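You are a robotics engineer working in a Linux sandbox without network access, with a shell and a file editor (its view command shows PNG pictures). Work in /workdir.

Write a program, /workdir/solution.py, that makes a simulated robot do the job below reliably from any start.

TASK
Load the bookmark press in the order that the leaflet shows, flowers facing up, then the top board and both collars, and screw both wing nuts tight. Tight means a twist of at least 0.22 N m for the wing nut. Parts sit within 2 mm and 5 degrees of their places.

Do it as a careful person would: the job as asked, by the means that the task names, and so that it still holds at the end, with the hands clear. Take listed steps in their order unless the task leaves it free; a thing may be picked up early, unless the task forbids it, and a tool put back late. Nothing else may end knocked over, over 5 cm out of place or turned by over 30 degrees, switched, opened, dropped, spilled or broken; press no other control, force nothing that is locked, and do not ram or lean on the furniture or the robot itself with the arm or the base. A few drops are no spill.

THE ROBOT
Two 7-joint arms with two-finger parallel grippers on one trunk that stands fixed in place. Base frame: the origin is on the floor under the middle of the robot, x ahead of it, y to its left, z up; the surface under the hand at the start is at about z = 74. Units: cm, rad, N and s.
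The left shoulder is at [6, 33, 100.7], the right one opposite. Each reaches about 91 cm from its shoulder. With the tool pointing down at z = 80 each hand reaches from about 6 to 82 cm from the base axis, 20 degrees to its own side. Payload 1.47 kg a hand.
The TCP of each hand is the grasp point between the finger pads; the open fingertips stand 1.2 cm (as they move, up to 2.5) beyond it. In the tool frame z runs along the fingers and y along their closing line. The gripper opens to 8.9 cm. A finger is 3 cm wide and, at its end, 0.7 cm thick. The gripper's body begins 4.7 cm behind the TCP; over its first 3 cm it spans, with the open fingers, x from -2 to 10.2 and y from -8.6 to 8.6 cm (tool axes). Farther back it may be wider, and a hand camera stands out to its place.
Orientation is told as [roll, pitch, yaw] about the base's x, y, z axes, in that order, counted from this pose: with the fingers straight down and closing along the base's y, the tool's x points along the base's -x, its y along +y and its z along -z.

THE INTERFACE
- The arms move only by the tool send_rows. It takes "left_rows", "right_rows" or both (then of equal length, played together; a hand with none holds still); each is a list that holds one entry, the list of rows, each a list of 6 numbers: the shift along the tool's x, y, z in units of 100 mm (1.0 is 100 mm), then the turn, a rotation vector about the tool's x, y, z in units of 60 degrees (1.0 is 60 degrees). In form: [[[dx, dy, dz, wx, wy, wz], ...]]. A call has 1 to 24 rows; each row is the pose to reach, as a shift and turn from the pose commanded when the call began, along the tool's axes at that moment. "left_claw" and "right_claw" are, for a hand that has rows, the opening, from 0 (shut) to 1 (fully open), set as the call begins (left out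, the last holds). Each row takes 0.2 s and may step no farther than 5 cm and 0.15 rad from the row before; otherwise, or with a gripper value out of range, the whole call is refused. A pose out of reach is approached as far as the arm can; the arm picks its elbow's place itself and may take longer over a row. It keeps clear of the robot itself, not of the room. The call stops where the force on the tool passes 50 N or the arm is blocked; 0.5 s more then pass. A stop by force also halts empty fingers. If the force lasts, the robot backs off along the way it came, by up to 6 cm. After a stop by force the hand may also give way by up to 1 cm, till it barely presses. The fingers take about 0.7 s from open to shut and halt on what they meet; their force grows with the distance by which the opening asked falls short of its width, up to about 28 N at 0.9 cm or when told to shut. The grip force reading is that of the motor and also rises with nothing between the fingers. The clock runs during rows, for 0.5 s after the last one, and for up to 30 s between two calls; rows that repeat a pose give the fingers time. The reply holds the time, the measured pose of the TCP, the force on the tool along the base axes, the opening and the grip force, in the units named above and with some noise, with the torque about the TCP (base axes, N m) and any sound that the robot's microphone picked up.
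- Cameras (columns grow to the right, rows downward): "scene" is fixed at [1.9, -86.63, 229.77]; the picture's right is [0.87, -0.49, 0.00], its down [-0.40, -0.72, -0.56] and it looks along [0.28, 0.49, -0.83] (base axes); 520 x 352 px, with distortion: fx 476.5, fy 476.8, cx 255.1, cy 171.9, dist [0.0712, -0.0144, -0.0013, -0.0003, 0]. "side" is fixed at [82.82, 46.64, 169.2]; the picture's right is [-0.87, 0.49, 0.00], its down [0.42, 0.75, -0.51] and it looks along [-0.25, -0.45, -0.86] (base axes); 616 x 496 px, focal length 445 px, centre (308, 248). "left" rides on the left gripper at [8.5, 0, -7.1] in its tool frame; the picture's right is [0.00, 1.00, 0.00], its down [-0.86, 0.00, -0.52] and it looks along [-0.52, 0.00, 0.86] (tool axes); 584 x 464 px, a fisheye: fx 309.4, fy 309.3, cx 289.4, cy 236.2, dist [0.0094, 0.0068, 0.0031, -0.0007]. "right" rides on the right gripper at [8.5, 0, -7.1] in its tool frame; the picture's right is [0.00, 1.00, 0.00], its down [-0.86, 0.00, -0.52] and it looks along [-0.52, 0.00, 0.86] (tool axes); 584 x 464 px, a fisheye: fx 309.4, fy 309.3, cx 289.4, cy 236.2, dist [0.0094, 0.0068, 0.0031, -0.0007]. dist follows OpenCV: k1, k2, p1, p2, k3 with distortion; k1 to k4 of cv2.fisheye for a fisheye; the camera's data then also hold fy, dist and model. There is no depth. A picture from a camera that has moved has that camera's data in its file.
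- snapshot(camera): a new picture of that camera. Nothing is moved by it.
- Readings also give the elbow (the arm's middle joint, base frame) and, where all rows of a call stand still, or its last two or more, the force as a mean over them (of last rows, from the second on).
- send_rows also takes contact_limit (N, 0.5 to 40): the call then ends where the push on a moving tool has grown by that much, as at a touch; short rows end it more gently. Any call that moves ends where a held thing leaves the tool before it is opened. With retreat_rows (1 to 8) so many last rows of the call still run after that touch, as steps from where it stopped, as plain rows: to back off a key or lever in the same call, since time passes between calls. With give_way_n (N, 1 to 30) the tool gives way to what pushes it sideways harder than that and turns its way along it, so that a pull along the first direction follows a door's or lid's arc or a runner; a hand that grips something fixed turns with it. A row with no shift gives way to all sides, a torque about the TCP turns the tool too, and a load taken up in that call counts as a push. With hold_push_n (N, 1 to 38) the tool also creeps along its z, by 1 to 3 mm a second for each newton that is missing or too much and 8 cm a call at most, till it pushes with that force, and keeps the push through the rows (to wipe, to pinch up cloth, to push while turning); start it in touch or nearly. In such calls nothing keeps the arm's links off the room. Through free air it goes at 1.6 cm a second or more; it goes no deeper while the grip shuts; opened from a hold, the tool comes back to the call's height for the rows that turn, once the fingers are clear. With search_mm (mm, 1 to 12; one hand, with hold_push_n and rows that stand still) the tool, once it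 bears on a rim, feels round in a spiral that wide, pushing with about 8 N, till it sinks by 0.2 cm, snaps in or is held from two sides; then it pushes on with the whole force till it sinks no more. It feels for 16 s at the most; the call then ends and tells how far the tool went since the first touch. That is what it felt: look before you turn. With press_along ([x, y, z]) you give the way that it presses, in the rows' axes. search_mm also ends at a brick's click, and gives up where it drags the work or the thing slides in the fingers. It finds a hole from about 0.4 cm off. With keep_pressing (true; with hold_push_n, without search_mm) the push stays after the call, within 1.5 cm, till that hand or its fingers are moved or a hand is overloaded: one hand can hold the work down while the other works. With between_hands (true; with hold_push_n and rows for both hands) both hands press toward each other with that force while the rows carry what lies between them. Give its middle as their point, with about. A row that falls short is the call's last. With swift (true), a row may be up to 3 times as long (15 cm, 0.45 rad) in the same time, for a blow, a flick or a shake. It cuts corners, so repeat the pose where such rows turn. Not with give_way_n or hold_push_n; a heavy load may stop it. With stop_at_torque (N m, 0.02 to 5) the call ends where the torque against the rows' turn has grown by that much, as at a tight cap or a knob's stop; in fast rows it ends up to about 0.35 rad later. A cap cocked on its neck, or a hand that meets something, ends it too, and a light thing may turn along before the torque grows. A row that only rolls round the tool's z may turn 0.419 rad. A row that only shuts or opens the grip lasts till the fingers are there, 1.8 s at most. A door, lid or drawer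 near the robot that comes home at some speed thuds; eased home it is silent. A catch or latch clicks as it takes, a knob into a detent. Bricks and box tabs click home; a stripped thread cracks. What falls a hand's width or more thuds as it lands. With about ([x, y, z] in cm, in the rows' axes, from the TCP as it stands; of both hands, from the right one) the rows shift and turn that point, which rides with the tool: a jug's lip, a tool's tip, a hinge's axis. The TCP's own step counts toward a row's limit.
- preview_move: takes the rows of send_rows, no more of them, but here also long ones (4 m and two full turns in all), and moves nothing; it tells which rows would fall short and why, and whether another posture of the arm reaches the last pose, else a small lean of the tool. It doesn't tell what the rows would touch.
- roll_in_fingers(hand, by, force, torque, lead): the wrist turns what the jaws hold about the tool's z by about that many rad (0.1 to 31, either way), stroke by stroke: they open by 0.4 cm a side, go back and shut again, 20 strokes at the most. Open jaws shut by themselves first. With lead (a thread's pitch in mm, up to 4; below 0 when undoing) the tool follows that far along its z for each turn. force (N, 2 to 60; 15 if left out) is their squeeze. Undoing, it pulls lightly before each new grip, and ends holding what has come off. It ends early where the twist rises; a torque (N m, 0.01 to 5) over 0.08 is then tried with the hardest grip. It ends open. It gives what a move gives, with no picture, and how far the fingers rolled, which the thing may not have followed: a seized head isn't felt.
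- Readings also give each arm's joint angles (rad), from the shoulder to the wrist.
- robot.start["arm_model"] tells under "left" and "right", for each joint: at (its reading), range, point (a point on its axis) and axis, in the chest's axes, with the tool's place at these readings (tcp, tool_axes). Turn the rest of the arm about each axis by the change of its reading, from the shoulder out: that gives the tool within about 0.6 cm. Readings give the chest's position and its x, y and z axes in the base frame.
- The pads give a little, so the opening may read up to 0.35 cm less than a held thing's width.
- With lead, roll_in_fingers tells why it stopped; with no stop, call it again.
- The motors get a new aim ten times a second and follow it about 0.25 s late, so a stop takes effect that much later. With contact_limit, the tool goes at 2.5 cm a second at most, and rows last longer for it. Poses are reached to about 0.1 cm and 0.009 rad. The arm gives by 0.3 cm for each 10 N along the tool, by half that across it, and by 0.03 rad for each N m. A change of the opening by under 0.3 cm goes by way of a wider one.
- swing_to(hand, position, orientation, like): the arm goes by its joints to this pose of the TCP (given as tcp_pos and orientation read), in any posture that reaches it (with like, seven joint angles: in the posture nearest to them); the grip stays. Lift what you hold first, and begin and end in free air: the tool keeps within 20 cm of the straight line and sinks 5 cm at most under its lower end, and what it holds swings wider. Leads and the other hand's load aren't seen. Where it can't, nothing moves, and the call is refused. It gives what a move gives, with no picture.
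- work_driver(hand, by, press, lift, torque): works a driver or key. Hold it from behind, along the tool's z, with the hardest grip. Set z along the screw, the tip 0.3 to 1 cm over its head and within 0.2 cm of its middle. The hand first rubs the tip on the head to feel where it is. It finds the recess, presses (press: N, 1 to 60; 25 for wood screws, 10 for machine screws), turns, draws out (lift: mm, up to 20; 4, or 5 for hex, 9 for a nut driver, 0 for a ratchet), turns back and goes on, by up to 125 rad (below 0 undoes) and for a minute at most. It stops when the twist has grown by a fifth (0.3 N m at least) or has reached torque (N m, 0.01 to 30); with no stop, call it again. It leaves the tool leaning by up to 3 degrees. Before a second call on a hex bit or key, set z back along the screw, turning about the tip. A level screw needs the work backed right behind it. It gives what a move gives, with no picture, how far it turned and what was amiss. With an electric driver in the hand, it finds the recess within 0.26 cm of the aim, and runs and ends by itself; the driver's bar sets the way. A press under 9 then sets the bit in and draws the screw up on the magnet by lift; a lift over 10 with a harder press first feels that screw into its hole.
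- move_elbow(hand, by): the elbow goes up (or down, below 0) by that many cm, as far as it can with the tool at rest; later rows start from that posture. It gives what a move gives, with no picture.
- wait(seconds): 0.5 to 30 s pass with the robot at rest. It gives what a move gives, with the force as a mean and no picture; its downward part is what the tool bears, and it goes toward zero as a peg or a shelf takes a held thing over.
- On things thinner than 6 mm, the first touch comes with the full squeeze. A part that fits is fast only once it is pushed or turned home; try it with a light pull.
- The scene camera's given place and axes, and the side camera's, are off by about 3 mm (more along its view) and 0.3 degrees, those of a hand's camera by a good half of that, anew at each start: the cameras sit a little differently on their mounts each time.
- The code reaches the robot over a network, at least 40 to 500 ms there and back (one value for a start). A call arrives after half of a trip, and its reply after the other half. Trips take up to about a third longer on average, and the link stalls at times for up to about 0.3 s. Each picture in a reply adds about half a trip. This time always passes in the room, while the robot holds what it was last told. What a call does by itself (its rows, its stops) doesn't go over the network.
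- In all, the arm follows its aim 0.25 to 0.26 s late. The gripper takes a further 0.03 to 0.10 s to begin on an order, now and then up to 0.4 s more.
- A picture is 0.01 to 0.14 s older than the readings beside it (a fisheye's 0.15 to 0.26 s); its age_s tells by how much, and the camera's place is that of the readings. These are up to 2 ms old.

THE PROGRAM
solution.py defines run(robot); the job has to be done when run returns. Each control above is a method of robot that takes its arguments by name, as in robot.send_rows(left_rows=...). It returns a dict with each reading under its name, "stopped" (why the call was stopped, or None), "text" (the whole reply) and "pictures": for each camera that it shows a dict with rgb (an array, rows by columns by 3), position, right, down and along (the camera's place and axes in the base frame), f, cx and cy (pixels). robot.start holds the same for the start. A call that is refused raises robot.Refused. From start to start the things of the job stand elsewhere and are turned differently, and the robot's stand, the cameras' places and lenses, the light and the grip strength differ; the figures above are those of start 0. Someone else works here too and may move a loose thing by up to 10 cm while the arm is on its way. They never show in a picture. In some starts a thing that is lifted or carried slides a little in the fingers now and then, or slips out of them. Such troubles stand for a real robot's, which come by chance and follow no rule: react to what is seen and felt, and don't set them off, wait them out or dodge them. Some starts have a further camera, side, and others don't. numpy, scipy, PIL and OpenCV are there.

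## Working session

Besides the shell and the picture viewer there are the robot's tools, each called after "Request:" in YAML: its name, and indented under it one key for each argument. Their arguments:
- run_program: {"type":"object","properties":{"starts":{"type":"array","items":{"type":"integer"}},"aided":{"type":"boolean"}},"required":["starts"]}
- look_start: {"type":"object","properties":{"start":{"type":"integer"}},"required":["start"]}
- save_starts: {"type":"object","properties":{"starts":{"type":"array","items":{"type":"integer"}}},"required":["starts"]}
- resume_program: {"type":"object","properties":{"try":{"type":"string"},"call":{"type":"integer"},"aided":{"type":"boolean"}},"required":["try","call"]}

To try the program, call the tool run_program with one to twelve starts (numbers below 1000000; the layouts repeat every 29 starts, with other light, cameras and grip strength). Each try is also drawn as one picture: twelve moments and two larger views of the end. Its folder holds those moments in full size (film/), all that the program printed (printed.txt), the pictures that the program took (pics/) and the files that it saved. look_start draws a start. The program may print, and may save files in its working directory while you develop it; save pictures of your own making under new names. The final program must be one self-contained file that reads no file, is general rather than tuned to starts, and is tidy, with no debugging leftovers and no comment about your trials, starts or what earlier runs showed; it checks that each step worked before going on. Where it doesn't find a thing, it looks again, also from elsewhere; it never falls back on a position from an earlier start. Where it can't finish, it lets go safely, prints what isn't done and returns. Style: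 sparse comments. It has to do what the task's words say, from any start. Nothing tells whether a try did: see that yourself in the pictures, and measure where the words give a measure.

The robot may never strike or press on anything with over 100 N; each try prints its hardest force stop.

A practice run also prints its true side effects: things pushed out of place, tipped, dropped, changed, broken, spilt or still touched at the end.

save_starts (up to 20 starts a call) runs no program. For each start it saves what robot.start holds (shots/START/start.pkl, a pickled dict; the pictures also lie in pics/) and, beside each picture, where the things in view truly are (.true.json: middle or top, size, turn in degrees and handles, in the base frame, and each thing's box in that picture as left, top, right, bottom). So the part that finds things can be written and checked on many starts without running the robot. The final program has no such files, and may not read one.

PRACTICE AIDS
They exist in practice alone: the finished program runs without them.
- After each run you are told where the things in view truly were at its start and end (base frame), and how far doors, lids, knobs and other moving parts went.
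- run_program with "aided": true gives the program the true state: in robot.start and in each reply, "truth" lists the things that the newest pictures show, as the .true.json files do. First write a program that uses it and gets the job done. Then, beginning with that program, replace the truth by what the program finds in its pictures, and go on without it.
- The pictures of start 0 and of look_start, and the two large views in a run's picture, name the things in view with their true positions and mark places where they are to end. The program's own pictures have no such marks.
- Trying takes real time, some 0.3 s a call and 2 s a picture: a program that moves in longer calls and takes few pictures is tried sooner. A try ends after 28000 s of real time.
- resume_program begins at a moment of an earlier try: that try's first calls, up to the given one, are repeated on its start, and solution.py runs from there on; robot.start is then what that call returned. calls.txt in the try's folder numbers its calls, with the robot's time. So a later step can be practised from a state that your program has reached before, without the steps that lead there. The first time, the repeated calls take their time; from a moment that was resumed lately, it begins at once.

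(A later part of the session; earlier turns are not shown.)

```bash
cd /workdir; sed -n 1,470p src/d_job.py
```

```text
# ---------------------------------------------------------------- the job


class Job:
    def __init__(self, robot):
        self.robot = robot
        self.arms = [Arm(robot, side) for side in ("left", "right")]
        self.active = self.arms[0]
        self.loose, self.rests, self.leaflet, self.base = [], [], None, None
        self.layers, self.nudged = [], []
        self.on_stud = {-1: [], 1: []}
        self.steps = list(ORDER + ("collar", "collar", "nut", "nut"))

    # ---- the table and what is on it

    @property
    def load(self):
        return sum(SIZE[kind][2] for kind in self.layers)

    @property
    def top(self):
        return TABLE + SIZE["base"][2] + self.load

    def lid(self):
        """The uppermost flat part of the press."""
        kind = (["base"] + self.layers)[-1]
        return Thing(kind, self.base.pose.raised_to(self.top - SIZE[kind][2]))

    def tip(self, end):
        return self.base.pose.at([end * STUD_X, 0, STUD_TOP])

    def cloud(self, without=None, press=True, small=True):
        """Points on everything that a hand could run into."""
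        parts = [t.body() for t in self.loose if t is not without and (small or not t.small)] + [np.zeros((0, 3))]
        for rest in self.rests:
            parts.append(rest.pose.at(grid([-6.6, -5.8, 5.8, 6.6], np.linspace(-16.5, 16.5, 56), [RAIL_TOP])))
            parts.append(rest.pose.at(grid(np.linspace(-6, 6, 21), [-16.4, -15.8, -15.2, 15.2, 15.8, 16.4], [0.4])))
        if self.leaflet:
            face = grid(np.linspace(0, 1, 30), np.linspace(-21, 21, 43))
            parts.append(self.leaflet.at(np.c_[13.4 * face[:, 0], face[:, 1], 26.5 * face[:, 0]]))
            parts.append(self.leaflet.at(grid(np.linspace(0, 19.3, 30), [-21, 21], [0.4])))
        if self.base and press:
            if without is not self.base:
                face = self.lid().body()[::2] * [1, 1, 0]
                parts += [self.base.body()] + [face + z * UP for z in np.linspace(TABLE, self.top - 0.15, 7)]
            for end, fitted in self.on_stud.items():
                radius, top = ((0.3, STUD_TOP), (1.0, STUD_TOP), (1.9, STUD_TOP + 2.1))[len(fitted)]
                parts += [self.base.pose.at(arc(end * STUD_X, z, radius, 12)[0]) for z in np.arange(top, 2, -0.7)]
        return np.concatenate(parts)

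    def on_press(self, plate):
        return norm(self.base.pose.local(plate.pose.p)[:2]) < 1.0 and plate.pose.p[2] < self.top + 0.5

    def crowds_press(self, thing):
        return self.base.covers(thing.body(), 2.0).any()

    def spot_loose(self, view):
        """The collars and nuts that stand on the table or on the top board, and not on a stud."""
        found = [part for part in spot_small(view) if self.in_plain_sight(view, part.pose.p)]
        for part in spot_small(view, self.top) if "board" in self.layers else ():
            if self.lid().covers(part.pose.p) and all(norm((part.pose.p - self.tip(end))[:2]) > (1, 1.5, 3)[len(fitted)]
                                                      for end, fitted in self.on_stud.items()):
                found.append(part)
        return found

    def spot_nuts(self, *views):
        """As spot_loose, but from several pictures, which also show the nuts that have toppled."""
        spots = [([view for view in views if self.in_plain_sight(view, p)], p) for p in steel_spots(views)]
        nuts = [nut for nut in itertools.starmap(match_nut, spots) if nut.score > 0.65]
        others = distinct([part for view in views for part in self.spot_loose(view)])
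        return nuts + [part for part in others if all(norm(part.pose.p - nut.pose.p) > 2.6 for nut in nuts)]

    def merge(self, sightings):
        """One part for each place at which some were seen, of the kind that most sightings give."""
        things = []
        for best in distinct(sightings):
            group = [s for s in sightings if same_place(s, best)]
            kind = max({s.kind for s in group}, key=lambda k: sum(s.score for s in group if s.kind == k))
            thing = max((s for s in group if s.kind == kind), key=lambda s: s.score)
            things.append(Thing(kind, thing.pose, sum(s.score for s in group if s.kind == kind)))
        return things

    def notice(self, found):
        """Takes sightings into the list of loose parts."""
        for thing in found:
            twins = [t for t in self.loose
                     if same_place(t, thing) and (t.kind == thing.kind or t.small or coincide(t, thing))]
            mistaken = any(t.kind != thing.kind and t.score > thing.score for t in twins)
            if not mistaken and (thing.small or not self.on_press(thing)):
                self.loose = [t for t in self.loose if t not in twins] + [thing]

    def forget(self, thing):
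        self.loose = [t for t in self.loose if t is not thing]

    def parts(self, kind):
        return sorted((t for t in self.loose if t.kind.endswith(kind)), key=lambda t: -t.score)

    def in_plain_sight(self, view, p):
        """Whether that place is on the bare table, and not behind the press."""
        if self.leaflet and (abs(self.leaflet.local(p)[:2] - [20, 0]) < [20, 21.5]).all():
            return False
        rises = np.linspace(1, self.top - TABLE + 2.5 * ("board" in self.layers), 6)[:, None]
        sight = p + rises * (view.camera.p - p) / (view.camera.p[2] - TABLE)
        return not (self.base.covers(sight, 0.2).any() or any(t.covers(p, 0.5) for t in self.loose if not t.small))

    def lookouts(self, arm):
        return [pointing_down([x, y * arm.sign, 104], 0, lean)
                for x, y, lean in ((47, 36, 0.1), (66, 36, 0.45), (64, 9, 0.45), (47, 9, 0.1))]

    def survey(self):
        """Finds everything, and calibrates both hand cameras on the plates."""
        views, close, plates, bases = [], [], [], []
        for arm in self.arms:
            arm.swing_home()
        for arm in self.arms:
            for pose in self.lookouts(arm):
                self.travel(arm, pose)
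                views.append(arm.look())
                plates += spot_plates(views[-1])
                bases += spot_press(views[-1])
            middle = min([t.pose.p for t in plates] or [pose.p], key=lambda p: norm(p[:2] - [52, 28 * arm.sign]))
            for twist, z in ((-2.1, 92), (0, 88), (2.1, 92)):
                self.travel(arm, pointing_down([*middle[:2], z], arm.bearing(middle) + twist))
                close.append(arm.look())
                plates += spot_plates(close[-1])
        plates = self.merge(plates)
        bases = [b for b in self.merge(bases) if not any(same_place(b, t) for t in plates)]
        self.base = max(bases, key=lambda t: t.score, default=None)
        views, wide = views + close, views
        on_rails = [Thing(t.kind, level(*t.pose.p[:2], TABLE + RAIL_TOP, t.pose.yaw)) for t in plates
                    if t.kind != "board" and abs(t.pose.p[2] - TABLE - RAIL_TOP) < 0.7 and t.pose.tilt < 0.1]
        calibrate(views, on_rails + [self.base] * bool(self.base))
        self.loose = plates = [lay_flat(views, refine(views, t, LOOSE)) for t in plates]
        self.rests, self.leaflet = spot_rests(wide, plates), spot_leaflet(wide)
        if not self.base:
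            self.find_base()
        self.loose += self.merge([part for view in wide for part in self.spot_loose(view)])
        debug_world(self)  #DBG

    def views_round(self, about):
        """Pictures of a place from three sides."""
        arm = min(self.arms, key=lambda a: norm(about - a.shoulder))
        for turn, height in ((0, 22), (1.2, 26), (-1.2, 26)):
            for lean in np.arange(0, 0.9, 0.15):
                head = arm.bearing(about) + (0 if lean else turn)
                place = np.r_[about[:2], TABLE + height] - 28 * lean * heading(head + turn / 3)
                pose = pointing_down(place, head, lean)
                if arm.reaches(pose.p, pose.R) and clearance(pose, hand_boxes(FULL_OPENING), self.cloud()) > 2:
                    self.travel(arm, pose)
                    yield arm.look()
                    break

    def sweep(self, about=None):
        """Pictures of the table: first from round about a place, then of all of it."""
        if about is not None:
            yield from self.views_round(about)
        for shift in ([0, 0, 0], [-6, 7, -7]):
            for arm in sorted(self.arms, key=lambda a: a is not self.active):
                for pose in self.lookouts(arm):
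                    self.travel(arm, pose.moved(vec(*shift) * [1, arm.sign, 1]))
                    yield arm.look()

    def spot_base(self, view):
        top = (self.lid().kind, self.lid().pose.p[2]) if self.base else ()
        found = [t for t in spot_press(view, *top) if not any(same_place(t, other) for other in self.loose)]
        if found:
            self.adopt_base(found[0].pose)
        return bool(found)

    def find_base(self):
        for view in self.sweep(self.base and self.base.pose.p):
            if self.spot_base(view):
                return
        raise Trouble("the press base is nowhere to be seen")

    def adopt_base(self, pose):
        if self.base and pose.R[:, 0] @ self.base.pose.R[:, 0] < 0:
            pose = pose * level(0, 0, 0, np.pi)
        self.base = Thing("base", level(*pose.p[:2], TABLE, pose.yaw))

    def find_fallen(self, kind, about):
        """Plates of that kind near the place, and then those that stand steeply against a side of the press."""
        views = list(self.views_round(about))
        yield from spot_fallen(views, kind, about, guess_fallen(views, kind, about))
        sides = [self.base.pose * level(0, 0, 0, yaw) * Pose([0, -2.9, 0]) for yaw in (0, np.pi)]
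        for side in sorted(sides, key=lambda side: side.local(about)[1]) if self.base.covers(about, 6) else ():
            side = side * Pose([side.local(about)[0], 0, 0])
            guesses = [side * Pose([x, -3.5 / np.tan(tilt), 0], rot(tilt, 0, 0)) * Pose([0, 2.6, 0])
                       for x, tilt in grid(np.arange(-8, 9), [1.0, 1.3, 1.55])]
            yield from spot_fallen(list(self.views_round(side.at([0, -15, 0]))), kind, about, guesses)

    def search(self, kind, about=None):
        """Looks about until one more part of that kind is known."""
        count, small = len(self.parts(kind)), kind in ("collar", "nut")
        if about is not None and not small:
            new = (plate for plate in self.find_fallen(kind, about)
                   if not (self.on_press(plate) or any(coincide(plate, other) for other in self.loose)))
            self.loose += itertools.islice(new, 1)
        spot, at_once = {"nut": (self.spot_nuts, 3), "collar": (self.spot_loose, 1)}.get(kind, (spot_plates, 1))
        sweep = self.sweep(about if small else None)
        while len(self.parts(kind)) <= count and (views := list(itertools.islice(sweep, at_once))):
            self.notice(spot(*views))
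        debug("searched", kind, [(t.kind, t.pose.p, round(float(t.pose.tilt), 2), round(float(t.score), 2)) for t in self.parts(kind)])  #DBG
        if not self.parts(kind):
            raise Trouble(f"no {kind} is to be seen")

    # ---- getting about

    def route(self, arm, target):
        """The corners of a way up, across and down, no higher than it takes to pass over everything."""
        start, cloud = arm.aim, self.cloud()
        boxes = hand_boxes(arm.opening if arm.held else FULL_OPENING, arm.held)
        best = (-1, None)
        for back, z in itertools.product((0, 10), min(start.p[2], target.p[2]) + np.arange(0, 20, 1.5)):
            ends = [pose.raised_to(max(z, pose.p[2])) for pose in (start, target)]
            if back:
                ends[1:1] = [end.moved(-back * heading(arm.bearing(end.p))) for end in ends]
            way = [pose for a, b in zip(ends, ends[1:]) for pose in [a] + arm.steps(a, b, 1.5)]
            gap = min(clearance(pose, boxes, cloud) for pose in way)
            gap = min(gap, min(pose.at(finger_corners(arm.opening))[:, 2].min() for pose in way) - TABLE)
            best = max(best, (gap, ends), key=lambda b: b[0])
            if gap > 1.1:
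                break
        corners = [start]
        for corner in best[1]:
            if min(norm(corner.p - other.p) + turn_between(corner, other) for other in (corners[-1], target)) > 0.01:
                corners.append(corner)
        return corners[1:] + [target]

    def travel(self, arm, target):
        """Sends the other arm home and brings this one to the target, an empty hand open. False if it falls short."""
        if self.active is not arm:
            self.travel(self.active, self.active.home)
        self.active = arm
        for again in (False, True):
            if again:
                arm.rise(3)
            if again or arm.elbow_sag > 0.7:
                arm.raise_elbow()
            if not arm.go(*self.route(arm, target), opening=None if arm.held else FULL_OPENING):
                return True
        return False

    def arrive(self, arm, target):
        if not self.travel(arm, target):
            arm.dead_ends.append(target)
            raise Unreached

    # ---- choosing a grip

    def takes(self, thing, plain, without=None):
        """The (arm, grip) pairs that get hold of the part where it lies, the best first."""
        ways, places, turns = grips(thing.kind)
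        p, R = thing.pose.at(places), thing.pose.R @ turns
        allowed, options = np.array([way.plain or not plain for way in ways]), []
        for arm in self.arms:
            usable = allowed & arm.reaches(p, R) & arm.reaches(p + 5 * UP, R)
            effort = 0.12 * abs(arm.twist(p, R)) + 0.015 * norm(p - arm.shoulder) + 0.3 * (arm is not self.active)
            options += [(ways[i].cost + effort[i], arm, ways[i]) for i in np.flatnonzero(usable)]
        cloud = self.cloud(without or thing)
        for _, arm, grip in sorted(options, key=lambda option: option[0]):
            if thing.pose.at(grip.feet)[:, 2].min() > TABLE:
                hand = hand_boxes(grip.opening) + hand_boxes(grip.width)
                if arm.can_be_at(thing.pose * grip.pose, 5, hand, cloud, 0.2):
                    yield arm, grip

    def seats(self, kind):
        """The poses that the part may end in."""
        base, top = self.base.pose, self.top - TABLE
        if kind not in ("collar", "nut"):
            return [base * level(0, 0, top, yaw) for yaw in (0, np.pi)]
        return [base * level(end * STUD_X, 0, top + (kind == "nut"), yaw) for end, fitted in self.on_stud.items()
                if len(fitted) == (kind == "nut") for yaw in np.arange(12) * np.pi / 6]

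    def seat_for(self, arm, kind, held):
        """The seat that this arm gets to best with the part as it is held, or None."""
        cloud, boxes = self.cloud(press=False), hand_boxes(FULL_OPENING)
        tools = [seat * held.inv() for seat in self.seats(kind)]
        for tool in sorted(tools, key=lambda t: abs(arm.twist(t.p, t.R)) + 0.05 * norm(t.p - arm.shoulder)):
            seat, turns = tool * held, either_way(0.8, 1.6) if kind == "nut" else [0]
            if all(arm.can_be_at(tool.turned(turn), TIP_Z + 1.5 - seat.p[2], boxes, cloud, 0.8) for turn in turns):
                return seat
        return None

    def straight_way(self, thing):
        """An arm and grip with which the part goes from where it lies onto the press, or a toppled nut is stood up."""
        return next(((arm, grip) for arm, grip in self.takes(thing, True)
                     if thing.kind == "toppled nut" or self.seat_for(arm, thing.kind, grip.pose.inv())), None)

    def free_places(self, arm):
        """The places at which the held part can be put down, the nearest first."""
        held, cloud, now = arm.held, self.cloud(), arm.pose * arm.held.pose
        spots = grid(np.arange(38, 74, 3), np.arange(-54, 55, 3), [TABLE], np.arange(12) * np.pi / 6)
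        places = [level(*spot) for spot in spots]
        all_known = len(self.layers) + sum(not t.small for t in self.loose) + 1 >= len(ORDER)
        if all_known and not held.small:
            places += [rest.pose * level(*at) for rest in self.rests for at in grid([0], SLOTS, [RAIL_TOP], [0, np.pi])]
        places.sort(key=lambda at: norm(at.p - now.p) + 4 * abs(wrap(at.yaw - now.yaw)) - 12 * (at.p[2] > TABLE))
        hand = hand_boxes(arm.opening + 1.5)
        for margin, place in itertools.product((1.5, 0.5), places):
            tool, (x, y, _) = place * held.pose.inv(), held.put(place).body(30).T
            near = min(norm((place.p - other.shoulder)[:2]) for other in self.arms) < 69
            if near and x.min() > 35 and abs(y).max() < 57 and arm.reaches(tool.p, tool.R):
                lift, gap = (0.3, 0.15) if place.p[2] > TABLE else (0, margin)
                roomy = room_round(held.put(place.moved(lift * UP)), cloud) > gap
                if roomy and arm.can_be_at(tool.moved(0.3 * UP), 4, hand, cloud):
                    yield place

    # ---- taking and putting down

    def recognise(self, arm, thing):
        """The part as the hand's camera shows it, if it is about where it was thought to be."""
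        views, reaches = [arm.look()], (12, 9, 7, 5, 4, 3, 2, 2)
        if thing.kind == "toppled nut":
            seen = match_nut(views, thing.pose.p)
            return thing if seen.score > 0.45 and norm(seen.pose.p - thing.pose.p) < 0.7 else None
        if thing.small:
            found = [t for t in spot_small(views[0], thing.pose.p[2]) if t.kind == thing.kind and same_place(t, thing)]
            fits = (fit_small(views[0], thing.kind, t.pose.p, (7, 7, 5, 4, 3, 2, 2)) for t in found + [thing])
            return next((fit for fit in fits if support(views[0], fit).get(0, 0) > 0.6), None)
        if thing is self.base:
            return self.base if self.sight_press(views[0]) else None
        seen = lay_flat(views, refine(views, thing, LOOSE, reaches))
        if seen.pose.tilt > 0.01 or not borne_out(views[0], seen):
            here, across = arm.aim, heading(seen.pose.yaw + np.pi / 2)
            self.travel(arm, here.moved(4 * UP + 5 * across * np.sign(across @ (arm.shoulder - here.p))))
            views.append(arm.look())
            self.arrive(arm, here)
            seen = best_fit(views, [seen, thing], reaches)
        debug_seen(views[0], thing, seen)  #DBG
        thing.face_down &= plate_kind(views[0], seen.pose, seen.size[2]) != thing.kind
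        return seen if any(borne_out(view, seen) for view in views) else None

    def plate_in_hand(self, arm, view):
        """Measures how the held plate sits in the fingers. False if the picture doesn't show it there."""
        tries = grid([0, -1, 1, -2, 2], [0, -0.35, 0.35], [0, -0.12, 0.12, -0.3, 0.3])
        best, pivot = (0.0, None), Pose([0, 0, arm.held.pose.p[2]])
        for x, z, pitch in sorted(tries, key=lambda t: norm(t / [1, 0.35, 0.12])):
            guess = view.tool * pivot * Pose([x, 0, z], rot(0, pitch, 0)) * pivot.inv() * arm.held.pose
            fit = refine([view], Thing(arm.held.kind, guess), IN_JAWS, (9, 7, 5, 4, 3, 2, 2))
            shares = list(support(view, fit).values()) or [0]
            best = max(best, (0.7 * np.mean(shares) + 0.3 * min(shares), fit), key=lambda b: b[0])
            if best[0] > 0.75:
                break
        if best[0] > 0.5:
            arm.held.pose = view.tool.inv() * best[1].pose
        debug_held(arm, view, best)  #DBG
        return best[0] > 0.5

    def small_in_hand(self, arm, view, first=False):
        """Measures where the held collar or nut sits. False if it has slid, for one picture can't tell which way."""
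        guess = Thing(arm.held.kind, view.tool * arm.held.pose)
        fit = refine([view], guess, upright(0.3, 0.1), (6, 5, 4, 3, 2, 2))
        change = fit.pose.p - guess.pose.p
        steady = norm(change) < (0.35 if first else 0.16) and support(view, fit).get(0, 0) > 0.6
        debug("small", fit.kind, arm.held.pose.p, (view.tool.inv() * fit.pose).p, support(view, fit), steady)  #DBG
        if steady:
            arm.held.pose = view.tool.inv() * fit.pose.moved(0 * change if first else -0.5 * change)
        else:  #DBG
            debug_draw(view, fit, "small")  #DBG
        return steady

    def in_hand(self, arm, view):
        seen = self.small_in_hand(arm, view) if arm.held.small else self.plate_in_hand(arm, view)
        if not seen:
            arm.check_hold()
        return seen

    def approach(self, arm, thing, tool):
        """Looks at the part from over the tool's pose. False if it lies so differently that it needs a new plan."""
        before, hand, cloud = thing.pose, hand_boxes(FULL_OPENING), self.cloud(thing)
        height = next((z for z in (5, 6.5) if clearance(tool.moved(z * UP), hand, cloud) > 0.4), 8)
        self.arrive(arm, tool.moved(height * UP))
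        seen = self.recognise(arm, thing)
        if not seen:
            self.forget(thing)
            raise Lost(before.p)
        yaw = before.yaw + (0 if thing.kind == "collar" else wrap(seen.pose.yaw - before.yaw, np.pi))
        thing.pose = seen.pose * level(0, 0, 0, yaw - seen.pose.yaw)
        change = before.inv() * thing.pose
        return norm(change.p) < 0.5 and norm(rotvec(change.R)) < (0.2 if thing.small else 0.05)

    def grasp(self, arm, grip, thing):
        """Shuts the fingers on the part. False if that has to be planned anew."""
        if not self.approach(arm, thing, thing.pose * grip.pose):
            return False
        tool = thing.pose * grip.pose
        arm.go(tool.moved((thing.size[2] + 1.2) * UP), opening=grip.opening, stride=1.5)
        if not (arm.feel_to(tool) and arm.pose.p[2] > tool.p[2] + 0.25):
            if arm.shut_on(grip):
                return True
            arm.set_jaws(grip.opening)
        arm.go(tool.moved(5 * UP))
        return False

    def lift(self, arm, thing):
        """Lifts the part that the fingers have just shut on; they have centred it, and squared a plate."""
        held = arm.pose.inv() * thing.pose
        if not thing.small:
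            bite, across = Pose([0, 0, held.p[2]]), held.R[:, 1] * np.sign(held.R[1, 1])
            held = bite * Pose([0, 0, 0], rot_onto(across, vec(0, 1, 0))) * bite.inv() * held
        held.p[1] = 0
        arm.held, arm.held_width = thing.put(held), arm.opening
        self.forget(thing)
        if thing.small:
            self.small_in_hand(arm, arm.look(), first=True)
        on_studs = any(thing.covers(self.tip(end)) for end in (-1, 1))
        arm.rise(TIP_Z + 3 - thing.pose.p[2] if on_studs else 2.5, stride=1.0)
        if not thing.small:
            self.in_hand(arm, arm.look())

    def set_down(self, arm, place):
        self.arrive(arm, (place * arm.held.pose.inv()).moved(2 * UP))
        if not arm.held.small:
            self.in_hand(arm, arm.look())
        tool = place * arm.held.pose.inv()
        arm.go(tool.moved(1.5 * UP))
        arm.feel_to(tool.moved(-0.1 * UP), limit=3)
        self.loose.append(arm.held.put(place))
        arm.let_go(arm.opening + 1.5)
        arm.rise(4, stride=2)

    def restage(self, arm):
        """Puts the held part down, if it can be at a place from which it goes straight onto the press."""
        places = itertools.islice(self.free_places(arm), 300)
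        handy = (place for place in places if self.straight_way(arm.held.put(place)))
        place = next(handy, None) or next(self.free_places(arm), None)
        debug("restage", place and place.p)  #DBG
        if not place:
            raise Trouble(f"there is no room to put the {arm.held.kind} down")
        self.set_down(arm, place)

    def stand_up(self, arm, grip, nut):
        """Puts a toppled nut down to be looked at anew: on its hub if the hand can tilt so far, else more handily."""
        arm.held, arm.held_width = nut.put(grip.pose.inv()), arm.opening
        if grip.plain:
            tool = pointing_down([0, 0, 0], 0, 1.1)
            x, z = (tool * arm.held.pose).p[0], tool.at(finger_corners(arm.opening))[:, 2].min()
            arm.held = Thing("nut", tool.inv() * level(x, 0, z - 0.1, np.pi / 2))
        self.forget(nut)
        arm.rise(4, stride=1.0)
        self.restage(arm)
        raise Lost(self.loose.pop().pose.p)

    def turn_over(self, arm):
        """Holds the plate up on end for the other hand to take from behind. Gives the arm that then has it."""
        other, plate = self.arms[arm is self.arms[0]], arm.held
        held = plate.pose * level(0, 0, 0, np.pi * (plate.pose.R[0, 0] < 0))
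        front = pointing_down([42, 0, 100], -arm.sign * np.pi / 2, np.pi / 2) * Pose([0, 0, 2], rot(np.pi, 0, 0))
        self.arrive(arm, front * held.inv())
        back, offset = arm.pose * held * Pose([0, 0, plate.size[2]], rot(np.pi, 0, 0)), held.inv().p[0]
        grip = Grip(plate.kind, 0, 0, offset=offset - np.copysign(4.6, offset), depth=plate.size[2] + 0.4)
        ready, tool = (back * Pose([0, 0, gap]) * grip.pose for gap in (8, 0))
        taken = not (other.go(ready) or other.feel_to(tool)) and other.shut_on(grip)
        debug("handover", taken, other.pose.p - tool.p, other.opening)  #DBG
        if taken:
            other.held, other.held_width = Thing(plate.kind, other.pose.inv() * back, plate.score), other.opening
        keeper, self.active = (other, arm) if taken else (arm, other)
        self.active.let_go(FULL_OPENING)
        self.active.go(self.active.aim * Pose([0, 0, -12]))
        return keeper

    def drags(self, thing):
        """Ways to draw a part under the fingertips to where it is easy to grip: (arm, tool poses, its last place)."""
        cloud, flat = self.cloud(thing), level(*thing.pose.p[:2], TABLE, thing.pose.yaw)
        hand = hand_boxes(0 if thing.small else 2)
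        offsets, slides = ([0], [0]) if thing.small else (either_way(6.5), either_way(6, 11, 16))
        if thing.pose.tilt > 0.3:  # down a slope the fingertips would only slip
            slides = slides[1:]
        moves = grid([3, 5, 7, 9, 12, 15], np.arange(16) * np.pi / 8, offsets, slides)
```

```bash
cd /workdir; sed -n 471,930p src/d_job.py
```

```text
        for far, way, x, slide in sorted(moves, key=lambda move: move[0] + abs(move[3])):
            path = [Thing(thing.kind, pose) for pose in trail(flat, x, slide * flat.R[:, 0], far * heading(way))]
            rubs = np.diff([part.covers(cloud).sum() for part in path[::3]]).max() > 0
            if rubs or room_round(path[-1], cloud) < 1 or path[-1].pose.p[0] < 33:
                continue
            if not any(grip.cost < 2.5 for _, grip in itertools.islice(self.takes(path[-1], False, thing), 1)):
                continue
            for lean, turn, arm in itertools.product((0, 0.35, 0.65, 0.95), either_way(0.5, 1.57), self.arms):
                tool = pointing_down(thing.pose.at([x, 0, thing.size[2]]), arm.bearing(flat.p) + turn, lean)
                tool = tool * Pose([1.5 * (lean > 0), 0, -fingertip(2)])
                tools = [part.pose * flat.inv() * tool for part in path]
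                sunk = tools[-1].moved((TABLE - thing.pose.p[2]) * UP)
                if all(arm.can_be_at(pose, 5, hand, cloud) for pose in (tool, tools[10], sunk)):
                    debug("drag", thing.kind, thing.pose.p, thing.pose.tilt, slide, far, way, x, lean, turn, arm.side, path[-1].pose.p, path[-1].pose.yaw)  #DBG
                    yield arm, tools, path[-1].pose
                    break

    def shoves(self, thing):
        """Ways to push a part along from one of its ends, past the press if it leans on that. As for drags."""
        flat, half = Thing(thing.kind, level(*thing.pose.p[:2], TABLE, thing.pose.yaw)), thing.size[0] / 2
        cloud, hand = self.cloud(thing), hand_boxes(0)
        postures = grid([0, 0.35, 0.65], either_way(0.7, 1.4, 2.1), either_way(1.57, 0.8, 2.35, 3.14)[1:] + [0])
        for spare_small, far, end in grid([True, False], [10, 7, 13], [-1, 1]):
            goal = Thing(thing.kind, flat.pose * Pose([-end * far, 0, 0]))
            obstacles = ((self.cloud(thing, False, spare_small), 0.5), (self.cloud(thing, small=False), -1.8))
            if goal.body(9)[:, 0].min() < 27 or any(goal.covers(*o).sum() > flat.covers(*o).sum() for o in obstacles):
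                continue
            for (lean, aside, turn), arm in itertools.product(postures, self.arms):
                start = flat.pose.at([end * (half + 2.5), aside * np.cos(thing.pose.tilt), 1.5 * np.sin(lean)])
                tool = pointing_down(start, flat.pose.yaw + turn, lean) * Pose([0, 0, -fingertip(0)])
                tools = [tool.moved(-end * x * flat.pose.R[:, 0]) for x in np.linspace(0, far + 1.5, 21)]
                if all(arm.can_be_at(tool, 5, hand, cloud) for tool in tools[::4]):
                    debug("shove", thing.kind, thing.pose.p, thing.pose.tilt, far, end, lean, aside, turn, arm.side, goal.pose.p)  #DBG
                    yield arm, tools + tools[-3:-2], goal.pose
                    break

    def tip_over(self, plate):
        """Tips a plate that stands steeply away from the press by its upper edge, if a fingertip gets behind that."""
        across = heading(plate.pose.yaw + np.pi / 2)
        away, cloud = across * np.sign(across @ (plate.pose.p - self.base.pose.p)), self.cloud(plate)
        postures = grid([1.5, 0.9, 0.4], [0, 0.35, 0.65], either_way(1.57) + [np.pi], either_way(3, 6))
        for (depth, lean, turn, x), arm in itertools.product(postures, self.arms):
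            foot, edge = sorted(plate.pose.at(grid([x], [-2.6, 2.6], [plate.size[2] / 2])), key=lambda p: p[2])
            start = edge - 3 * away + (1.5 * np.sin(lean) - depth) * UP
            tool = pointing_down(start, plate.pose.yaw + turn, lean) * Pose([0, 0, -fingertip(0)])
            tools = [tool.moved(far * away) for far in np.linspace(0, 4.5 + (foot - edge) @ away, 4)]
            if all(arm.can_be_at(tool, 5, hand_boxes(0), cloud, 0.35) for tool in tools):
                debug("tip over", plate.kind, plate.pose.p, plate.pose.tilt, depth, lean, turn, x, arm.side)  #DBG
                self.arrive(arm, tool.moved(5 * UP))
                arm.set_jaws(0)
                arm.feel_to(*tools)
                arm.rise(5)
                self.forget(plate)
                raise Lost(foot + 2.6 * away)

    def nudge(self, thing, patience):
        """Drags or shoves an awkward part in a way not yet tried on it as it lies. False if there is none."""
        tried = [means for means, before in self.nudged if coincide(before, thing)]
        leaning = thing.pose.tilt > 0.05 and self.crowds_press(thing)
        for means in sorted((self.shoves, self.drags) if leaning else (self.drags, self.shoves), key=tried.count):
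            count, dragging = tried.count(means), means == self.drags
            for arm, tools, goal in itertools.islice(means(thing), count, patience):
                if not self.approach(arm, thing, tools[0]):
                    return True
                arm.set_jaws(2 if dragging and not thing.small else 0)
                arm.go(tools[0].moved(1.5 * UP), stride=1)
                arm.feel_to(tools[0].moved((-1.0 if dragging else -0.2) * UP), limit=2)
                arm.play([tool.raised_to(arm.aim.p[2]) for tool in tools[:1] * 2 + tools],
                         hold_push_n=4 if dragging else 2, press_along=(-UP @ arm.aim.R).tolist())
                arm.rise(5, stride=1)
                self.nudged.append((means, thing))
                self.forget(thing)
                raise Lost(goal.p)
        return False

    def fetch(self, kind):
        """Ends with such a part in a hand that can fit it, after putting it down nearer if need be."""
        for attempt in range(12):
            parts = self.parts(kind)[:self.steps.count(kind)]
            if not parts:
                self.search(kind)
                continue
            parts = [t for t in parts if not t.small and self.crowds_press(t)] or parts
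            plans = [(*way, t) for t in parts for way in [self.straight_way(t)] if way]
            straight = bool(plans)
            plans = plans or [(*way, t) for t in parts for way in itertools.islice(self.takes(t, False), 1)]
            arm, grip, thing = min(plans, key=lambda plan: plan[1].cost + 0.3 * (plan[0] is not self.active),
                                   default=(None, None, parts[0]))
            if thing.pose.tilt > 0.9:
                self.tip_over(thing)
            awkward = not grip or attempt > 7 or (grip.cost > 3.5 and not thing.small)
            if awkward and self.nudge(thing, 1 if grip else 4):
                continue
            if not grip:
                self.forget(thing)
                raise Lost(thing.pose.p)
            debug("fetch", kind, thing.pose.p, arm.side, straight, "cost", grip.cost, "skew", grip.skew, grip.pose.p)  #DBG
            if self.grasp(arm, grip, thing):
                if thing.kind == "toppled nut":
                    self.stand_up(arm, grip, thing)
                self.lift(arm, thing)
                if straight and not thing.face_down:
                    return arm
                self.restage(self.turn_over(arm) if straight else arm)
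        raise Trouble(f"the {kind} could not be gripped")

    # ---- the press

    def stud_reach(self, base):
        """The reach to spare for a hand upright over the farther stud."""
        tools = [pointing_down(base.at([end * STUD_X, 0, STUD_TOP + 4.3]), 0) for end in (-1, 1)]
        return min(max(arm.spare_reach(tool.p, tool.R) for arm in self.arms) for tool in tools)

    def draw_press_near(self):
        """Slides the press a little toward the robot if a stud is out of reach."""
        for _ in range(4):
            if self.stud_reach(self.base.pose) > 1.2:
                return
            cloud, start = self.cloud(press=False), self.base.pose
            goals = [level(*start.p + far * heading(way), start.yaw + turn) for far, way, turn in
                     grid([1, 2, 3, 4, 6, 9], np.arange(16) * np.pi / 8, np.linspace(-0.3, 0.3, 7))]
            goals.sort(key=lambda g: norm(g.p - start.p) + 8 * abs(wrap(g.yaw - start.yaw)))
            goals = (g for g in goals if self.stud_reach(g) > 2 and room_round(Thing("base", g), cloud) > 0.5)
            goal = next(goals, None)
            way = goal and next(((arm, grip) for arm, grip in self.takes(self.base, False) if not grip.skew
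                                 and arm.can_be_at(goal * grip.pose, 5, hand_boxes(FULL_OPENING), cloud)), None)
            if not way:
                break
            arm, grip = way
            debug("draw", start.p, start.yaw, goal.p, goal.yaw, arm.side, grip.cost, grip.pose.p)  #DBG
            if self.grasp(arm, grip, self.base):
                arm.go(goal * self.base.pose.inv() * arm.aim, stride=0.5)
                arm.set_jaws(FULL_OPENING)
                self.adopt_base(goal)
                arm.rise(8)
                self.locate_press(arm)
        raise Trouble("the studs are out of reach")

    def sight_tip(self, view, end):
        tip = spot_tip(view, self.tip(end))
        if tip is not None:
            self.base.pose = self.base.pose.moved(tip - self.tip(end))
        return tip is not None

    def sight_press(self, view):
        """Measures the press anew, first by its uppermost part and then by its studs. False if it isn't there."""
        lid = refine([view], self.lid(), FLAT, (9, 7, 5, 4, 3, 2, 2))
        debug("lid", lid.kind, self.lid().pose.local(lid.pose.p), wrap(lid.pose.yaw - self.base.pose.yaw), support(view, lid), plate_kind(view, lid.pose, lid.size[2]), "share", threaded_share(view, lid))  #DBG
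        bare = not any(self.on_stud.values())
        if (threaded_share if bare else edge_share)(view, lid) < 0.58 or not looks_like(view, lid):
            debug_draw(view, lid, "lid")  #DBG
            return False
        before = self.base.pose  #DBG
        ends = [[-STUD_X, 0, 0], [STUD_X, 0, 0]]
        if norm(lid.pose.at(ends) - self.lid().pose.at(ends)).max() > 0.25:
            self.adopt_base(lid.pose)
        near = np.sign(self.base.pose.local(view.camera.p)[0])
        if norm((view.camera.p - self.tip(near))[:2]) < 4:
            self.sight_tip(view, near)
        if bare:
            studs = fit_studs(view, self.base.pose)
            debug("studs", before.local(studs.pose.at(ends)) - ends, support(view, studs))  #DBG
            self.adopt_base(studs.pose)
        return True

    def overlook(self, arm, aside=0.0):
        """A picture along the press, with the camera over one of its studs or that far to the side."""
        options = []
        for back, side, turn in grid([0, 4, 8], [-aside, aside], [0, np.pi]):
            p = self.base.pose.at([0.3 * aside * np.cos(turn), side, STUD_TOP + 4.5 + 0.5 * aside])
            pose = pointing_down(p - back * heading(arm.bearing(p)), self.base.pose.yaw + turn)
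            effort = 3 * back + norm(pose.p - arm.aim.p) + 20 * turn_between(pose, arm.aim)
            options.append((effort + 200 * (not arm.reaches(pose.p, pose.R)), pose))
        self.travel(arm, min(options, key=lambda option: option[0])[1])
        view = arm.look()
        if arm.held:
            view.hide(Thing(arm.held.kind, view.tool * arm.held.pose).body(9, 0.2))
        return view

    def locate_press(self, arm):
        """Looks at the press, past any part in the hand, and searches for it if it has been moved."""
        view = self.overlook(arm, 12.0 if arm.held and not arm.held.small else 0.0)
        if not (self.sight_press(view) or self.spot_base(view)):
            if arm.held:
                self.restage(arm)
            self.find_base()
            self.sight_press(self.overlook(self.active))

    # ---- plates

    def stack(self, arm):
        """Slips the held plate over the studs and lets it go on the stack. False if it needs a new grip."""
        kind, located = arm.held.kind, False
        for attempt in range(8):
            seat = arm.held and self.seat_for(arm, kind, arm.held.pose)
            if not seat:
                break
            on_base, before = self.base.pose.inv() * seat, arm.held.pose
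            self.arrive(arm, seat.raised_to(TIP_Z + 0.9) * before.inv())
            view = arm.look()
            if not self.in_hand(arm, view):
                break
            if norm(arm.held.pose.p - before.p) > 0.25 or turn_between(arm.held.pose, before) > 0.03:
                continue
            aligned = self.sight_tip(view, np.sign(self.base.pose.local(view.camera.p)[0])) or located
            if aligned and self.thread_on(arm, self.base.pose * on_base):
                arm.let_go(6.8)
                if not self.landed(arm, kind):
                    raise Lost(seat.p)
                return True
            if attempt % 2 or not aligned:
                self.locate_press(arm)
                located = True
        return False

    def thread_on(self, arm, seat):
        """Lowers the plate down the studs. False, with the plate clear of them, if it catches."""
        before = arm.held.pose
        over, entered = (seat.raised_to(TIP_Z + gap) * before.inv() for gap in (0.5, -1.5))
        if norm((over.p - arm.aim.p)[:2]) + 9 * turn_between(over, arm.aim) > 0.3:
            arm.go(over.moved(0.3 * UP), stride=1)
        caught = arm.feel_to(over, entered, limit=2.5)
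        self.in_hand(arm, arm.look())
        change = before.inv() * arm.held.pose
        if caught or norm(rotvec(change.R)) > 0.04 or abs(change.p[2]) > 0.5:
            debug("caught", (arm.pose * arm.held.pose).p[2] - TIP_Z, change.p, rotvec(change.R))  #DBG
            arm.go(over.moved(1.5 * UP), stride=1)
            return False
        lowest = min(arm.pose.at(finger_corners(arm.opening))[:, 2].min() - 0.1, (arm.pose * arm.held.pose).p[2])
        arm.feel_to(arm.aim.moved((seat.p[2] - lowest) * UP))
        return True

    def landed(self, arm, kind):
        """Whether such a plate is now seen on top of the stack."""
        self.layers.append(kind)
        for aside in (0, 4):
            view = self.overlook(arm, aside)
            if self.sight_press(view) and plate_kind(view, self.lid().pose, SIZE[kind][2]):
                return True
        self.layers.pop()
        return False

    # ---- collars and nuts

    def on_tip(self, arm, end, twist, held):
        """The upright tool's pose when the part that it holds at `held` rests on the stud's tip."""
        R = pointing_down(self.tip(end), arm.bearing(self.tip(end)) + twist).R
        return Pose(self.tip(end) - R @ held, R)

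    def look_at_stud(self, arm, end):
        tool = self.on_tip(arm, end, 0.0, vec(7.5, 0, 4.1))
        self.arrive(arm, tool)
        return arm.look()

    def touch_stud(self, arm, end, twist, depth):
        """Lowers the held part onto the stud, by `depth` at most. Gives the tool's pose at the tip, or None."""
        for _ in range(3):
            if not arm.held or not self.can_fit(arm, end):
                break
            view = self.look_at_stud(arm, end)
            if not self.in_hand(arm, view):
                break
            if not self.sight_tip(view, end):
                self.locate_press(arm)
                continue
            tool = self.on_tip(arm, end, twist, arm.held.pose.p)
            arm.go(tool.moved(1.3 * UP), tool.moved(0.5 * UP), stride=2)
            if not self.in_hand(arm, arm.look()):
                break
            tool = self.on_tip(arm, end, twist, arm.held.pose.p)
            arm.feel_to(tool.moved(0.3 * UP), tool.moved(-depth * UP), limit=3)
            debug("touch", arm.held.kind, arm.pose.p - tool.p)  #DBG
            if arm.pose.p[2] > tool.p[2] - 0.12:
                arm.wriggle()
                debug("wriggled", arm.pose.p - tool.p)  #DBG
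            return tool
        return None

    def can_fit(self, arm, end):
        tool = self.on_tip(arm, end, 0.0, vec(0, 0, 4))
        return arm.reaches(tool.p, tool.R, 0.3)

    def free_stud(self, arm):
        """The stud that the held part is to go on."""
        seat = self.seat_for(arm, arm.held.kind, arm.held.pose)
        return seat and int(np.sign(self.base.pose.local(seat.p)[0]))

    def stud_is_at(self, end, p):
        """The press slides with a part that is on its stud."""
        self.base.pose = self.base.pose.moved((p - self.tip(end)) * [1, 1, 0])

    def fit_collar(self, arm):
        end, depth = self.free_stud(arm), TIP_Z - self.top
        for _ in range(4):
            tool = end and self.touch_stud(arm, end, 0.0, depth + 0.1)
            if not tool:
                break
            if 0.3 < tool.p[2] - arm.pose.p[2] < depth - 0.2:
                arm.feel_to(arm.aim.raised_to(tool.p[2] - depth - 0.1), limit=3)
            if tool.p[2] - arm.pose.p[2] > depth - 0.6:
                self.stud_is_at(end, arm.pose.at(arm.held.pose.p))
                arm.let_go(4)
                if not self.collar_landed(arm, end):
                    raise Lost(self.tip(end))
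                return True
            arm.go(tool.moved(1.3 * UP), stride=1)
        return False

    def collar_landed(self, arm, end):
        """Whether a collar is now seen round the stud."""
        arm.go(arm.aim.raised_to(TIP_Z + 4.1))
        for _ in range(2):
            view = self.look_at_stud(arm, end)
            found = self.sight_tip(view, end)
            seat = self.base.pose * Pose([end * STUD_X, 0, self.top - TABLE])
            collar = refine([view], Thing("collar", seat), FLAT, (5, 4, 3, 2, 2))
            debug("collar landed", found, collar.pose.p - seat.p, support(view, collar))  #DBG
            if found and norm(collar.pose.p - seat.p) < 0.25 and support(view, collar).get(0, 0) > 0.6:
                self.on_stud[end].append("collar")
                return True
            debug_draw(view, collar, "collar")  #DBG
            self.locate_press(arm)
        return False

    def fit_nut(self, arm):
        """Starts the held nut on a stud, where it has caught when half a turn draws it down, and screws it tight."""
        end = self.free_stud(arm)
        for _ in range(4):
            tool = end and self.touch_stud(arm, end, np.pi / 2, 0.5)
            if not tool:
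                break
            arm.roll(np.pi, 0.14, hold_push_n=3, stop_at_torque=0.15)
            debug("nut sunk", arm.pose.p - tool.p)  #DBG
            if 0.13 < tool.p[2] - arm.pose.p[2] < 0.6:
                nut = Thing("nut", (arm.pose * arm.held.pose).raised_to(TIP_Z - LEAD_IN - PITCH / 2))
                arm.held = None
                self.on_stud[end].append("nut")
                self.screw_down(arm, end, nut)
                self.tighten(arm, end, nut)
                return True
            arm.roll(-np.pi, 0.14)
            arm.go(tool.moved(1.3 * UP), stride=1)
        return False

    def take_wings(self, arm, end, nut):
        """Lets go of the nut, turns back if the wrist needs room, and shuts the fingers on the wings."""
        for again in (False, True, True):
            arm.ease_off()
            arm.roll(-np.pi * (arm.twist(arm.aim.p, arm.aim.R) < -0.7), 0.41, pause=3, opening=7.0)
            view = arm.look()
            guess = Thing("nut", nut.pose * level(0, 0, 0, again * wing_yaw(view, nut)))
            seen = refine([view], guess, upright(0.3, 0.3), (7, 6, 5, 4, 3, 2, 2))
            debug("nutfit", seen.pose.p, seen.pose.p - nut.pose.p, "dyaw", wrap(seen.pose.yaw - nut.pose.yaw, np.pi), support(view, seen))  #DBG
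            if support(view, seen).get(0, 0) > 0.6:
                nut.pose = seen.pose
            self.stud_is_at(end, nut.pose.p)
            head = arm.aim.yaw + wrap(nut.pose.yaw - arm.aim.yaw, np.pi)
            arm.go(pointing_down(nut.pose.p + (HUB_TOP + fingertip(0.3) + 0.3) * UP, head))
            arm.set_jaws(0)
            if 0.05 < arm.opening < 0.6:
                return
        self.on_stud[end].pop()
        arm.set_jaws(7.0)
        raise Lost(nut.pose.p)

    def turn_nut(self, arm, nut, angle, step, **options):
        """Turns the nut, and counts how far down the thread it has gone."""
        before = arm.pose.yaw
        arm.roll(angle, step, **options)
        turned = wrap(before - arm.pose.yaw - angle / 2) + angle / 2
        nut.pose = level(*nut.pose.p[:2], nut.pose.p[2] - PITCH * turned / (2 * np.pi), arm.pose.yaw)

    def screw_down(self, arm, end, nut):
        """Runs the nut down to its collar by half turns, with a light hand."""
        for _ in range(20):
            self.take_wings(arm, end, nut)
            gap = nut.pose.p[2] - self.top - SIZE["collar"][2]
            if gap < 0.02:
                return
            room = min(np.pi, arm.twist(arm.aim.p, arm.aim.R) + 2.4, 2 * np.pi * gap / PITCH)
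            self.turn_nut(arm, nut, room, 0.14, hold_push_n=1.5, stop_at_torque=0.08)
            debug("STROKE z", nut.pose.p[2], "by hand", arm.pose.p[2] - fingertip(arm.opening) - HUB_TOP, arm.reply["stopped"])  #DBG
        raise Trouble("a wing nut binds on its stud")

    def tighten(self, arm, end, nut):
        """Turns the nut on in small steps. A push down and toward its middle keeps the press from turning along."""
        inward, twists = -4 * end * self.base.pose.R[:, 0], [0.0]
        while len(twists) < 50 and np.mean(twists[-2:]) < TIGHT and sum(t > 0.2 for t in twists) < 10:
            if arm.twist(arm.aim.p, arm.aim.R) < (-2.3 if twists[-1] > 0.1 else -1.2):
                self.take_wings(arm, end, nut)
            for push in (6, 12, 18, 25, 25) if arm.push < 25 else ():
                arm.bear_down(push, inward * push / 25)
            self.turn_nut(arm, nut, 0.12 if twists[-1] > 0.1 or len(twists) < 3 else 0.3, 0.05, hold_push_n=25)
            moving = arm.reading("wrist_torque")[2]  #DBG
            arm.bear_down(25, inward)
            twists.append(arm.reading("wrist_torque")[2])
            debug("TIGHT", len(twists), twists[-1], moving, "F", self.base.pose.R.T @ arm.reading("ft_force") * [end, 1, 1], "z", nut.pose.p[2], "by hand", arm.pose.p[2] - fingertip(arm.opening) - HUB_TOP, "op", arm.opening)  #DBG
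        arm.ease_off()
        arm.set_jaws(7.0)
        arm.rise(4)
        if np.mean(twists[-3:]) < 0.28:
            raise Trouble("a wing nut would not tighten")
        debug("base before", self.base.pose.p, np.degrees(self.base.pose.yaw))  #DBG
        self.locate_press(arm)
        debug("base after", self.base.pose.p, np.degrees(self.base.pose.yaw))  #DBG

    # ---- all of it

    def fell_into_place(self, kind, where):
        ends = [end for end in (-1, 1) if norm((where - self.tip(end))[:2]) < 1 and not self.on_stud[end]]
        if kind == "collar":
            return any(self.collar_landed(self.active, end) for end in ends)
        return kind != "nut" and norm((where - self.base.pose.p)[:2]) < 1 and self.landed(self.active, kind)

    def install(self, kind):
        fit = {"collar": self.fit_collar, "nut": self.fit_nut}.get(kind, self.stack)
        for _ in range(16):
            try:
                if self.active.held:
                    self.restage(self.active)
                self.draw_press_near()
                if fit(self.fetch(kind)):
                    debug("DONE", kind)  #DBG
                    return
            except Unreached:
                debug("UNREACHED", kind)  #DBG
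                continue
            except Lost as lost:
                debug("LOST", kind, lost.args[0])  #DBG
                if self.fell_into_place(kind, lost.args[0]):
                    return
                self.search(kind, lost.args[0])
        raise Trouble(f"the {kind} would not go on")

    def withdraw(self):
        """Puts down what is still held and takes the hand away."""
        arm = next((arm for arm in self.arms if arm.held), self.active)
        with contextlib.suppress(Trouble, Lost, Unreached):
            if arm.held:
                self.restage(arm)
        with contextlib.suppress(Lost):
            if arm.held:
                arm.feel_to(arm.aim.raised_to(TABLE))
        arm.let_go(max(arm.opening + 1.5, 5.0))
        arm.rise(4)
        self.travel(arm, arm.home)


def run(robot):
    job = debug_start(Job(robot))
    try:
        job.survey()
        while job.steps:
            job.install(job.steps[0])
            job.steps.pop(0)
    except (Trouble, Unreached, robot.Refused) as trouble:
        print(f"Not done: {', '.join(job.steps)} ({trouble})")
    job.withdraw()
```

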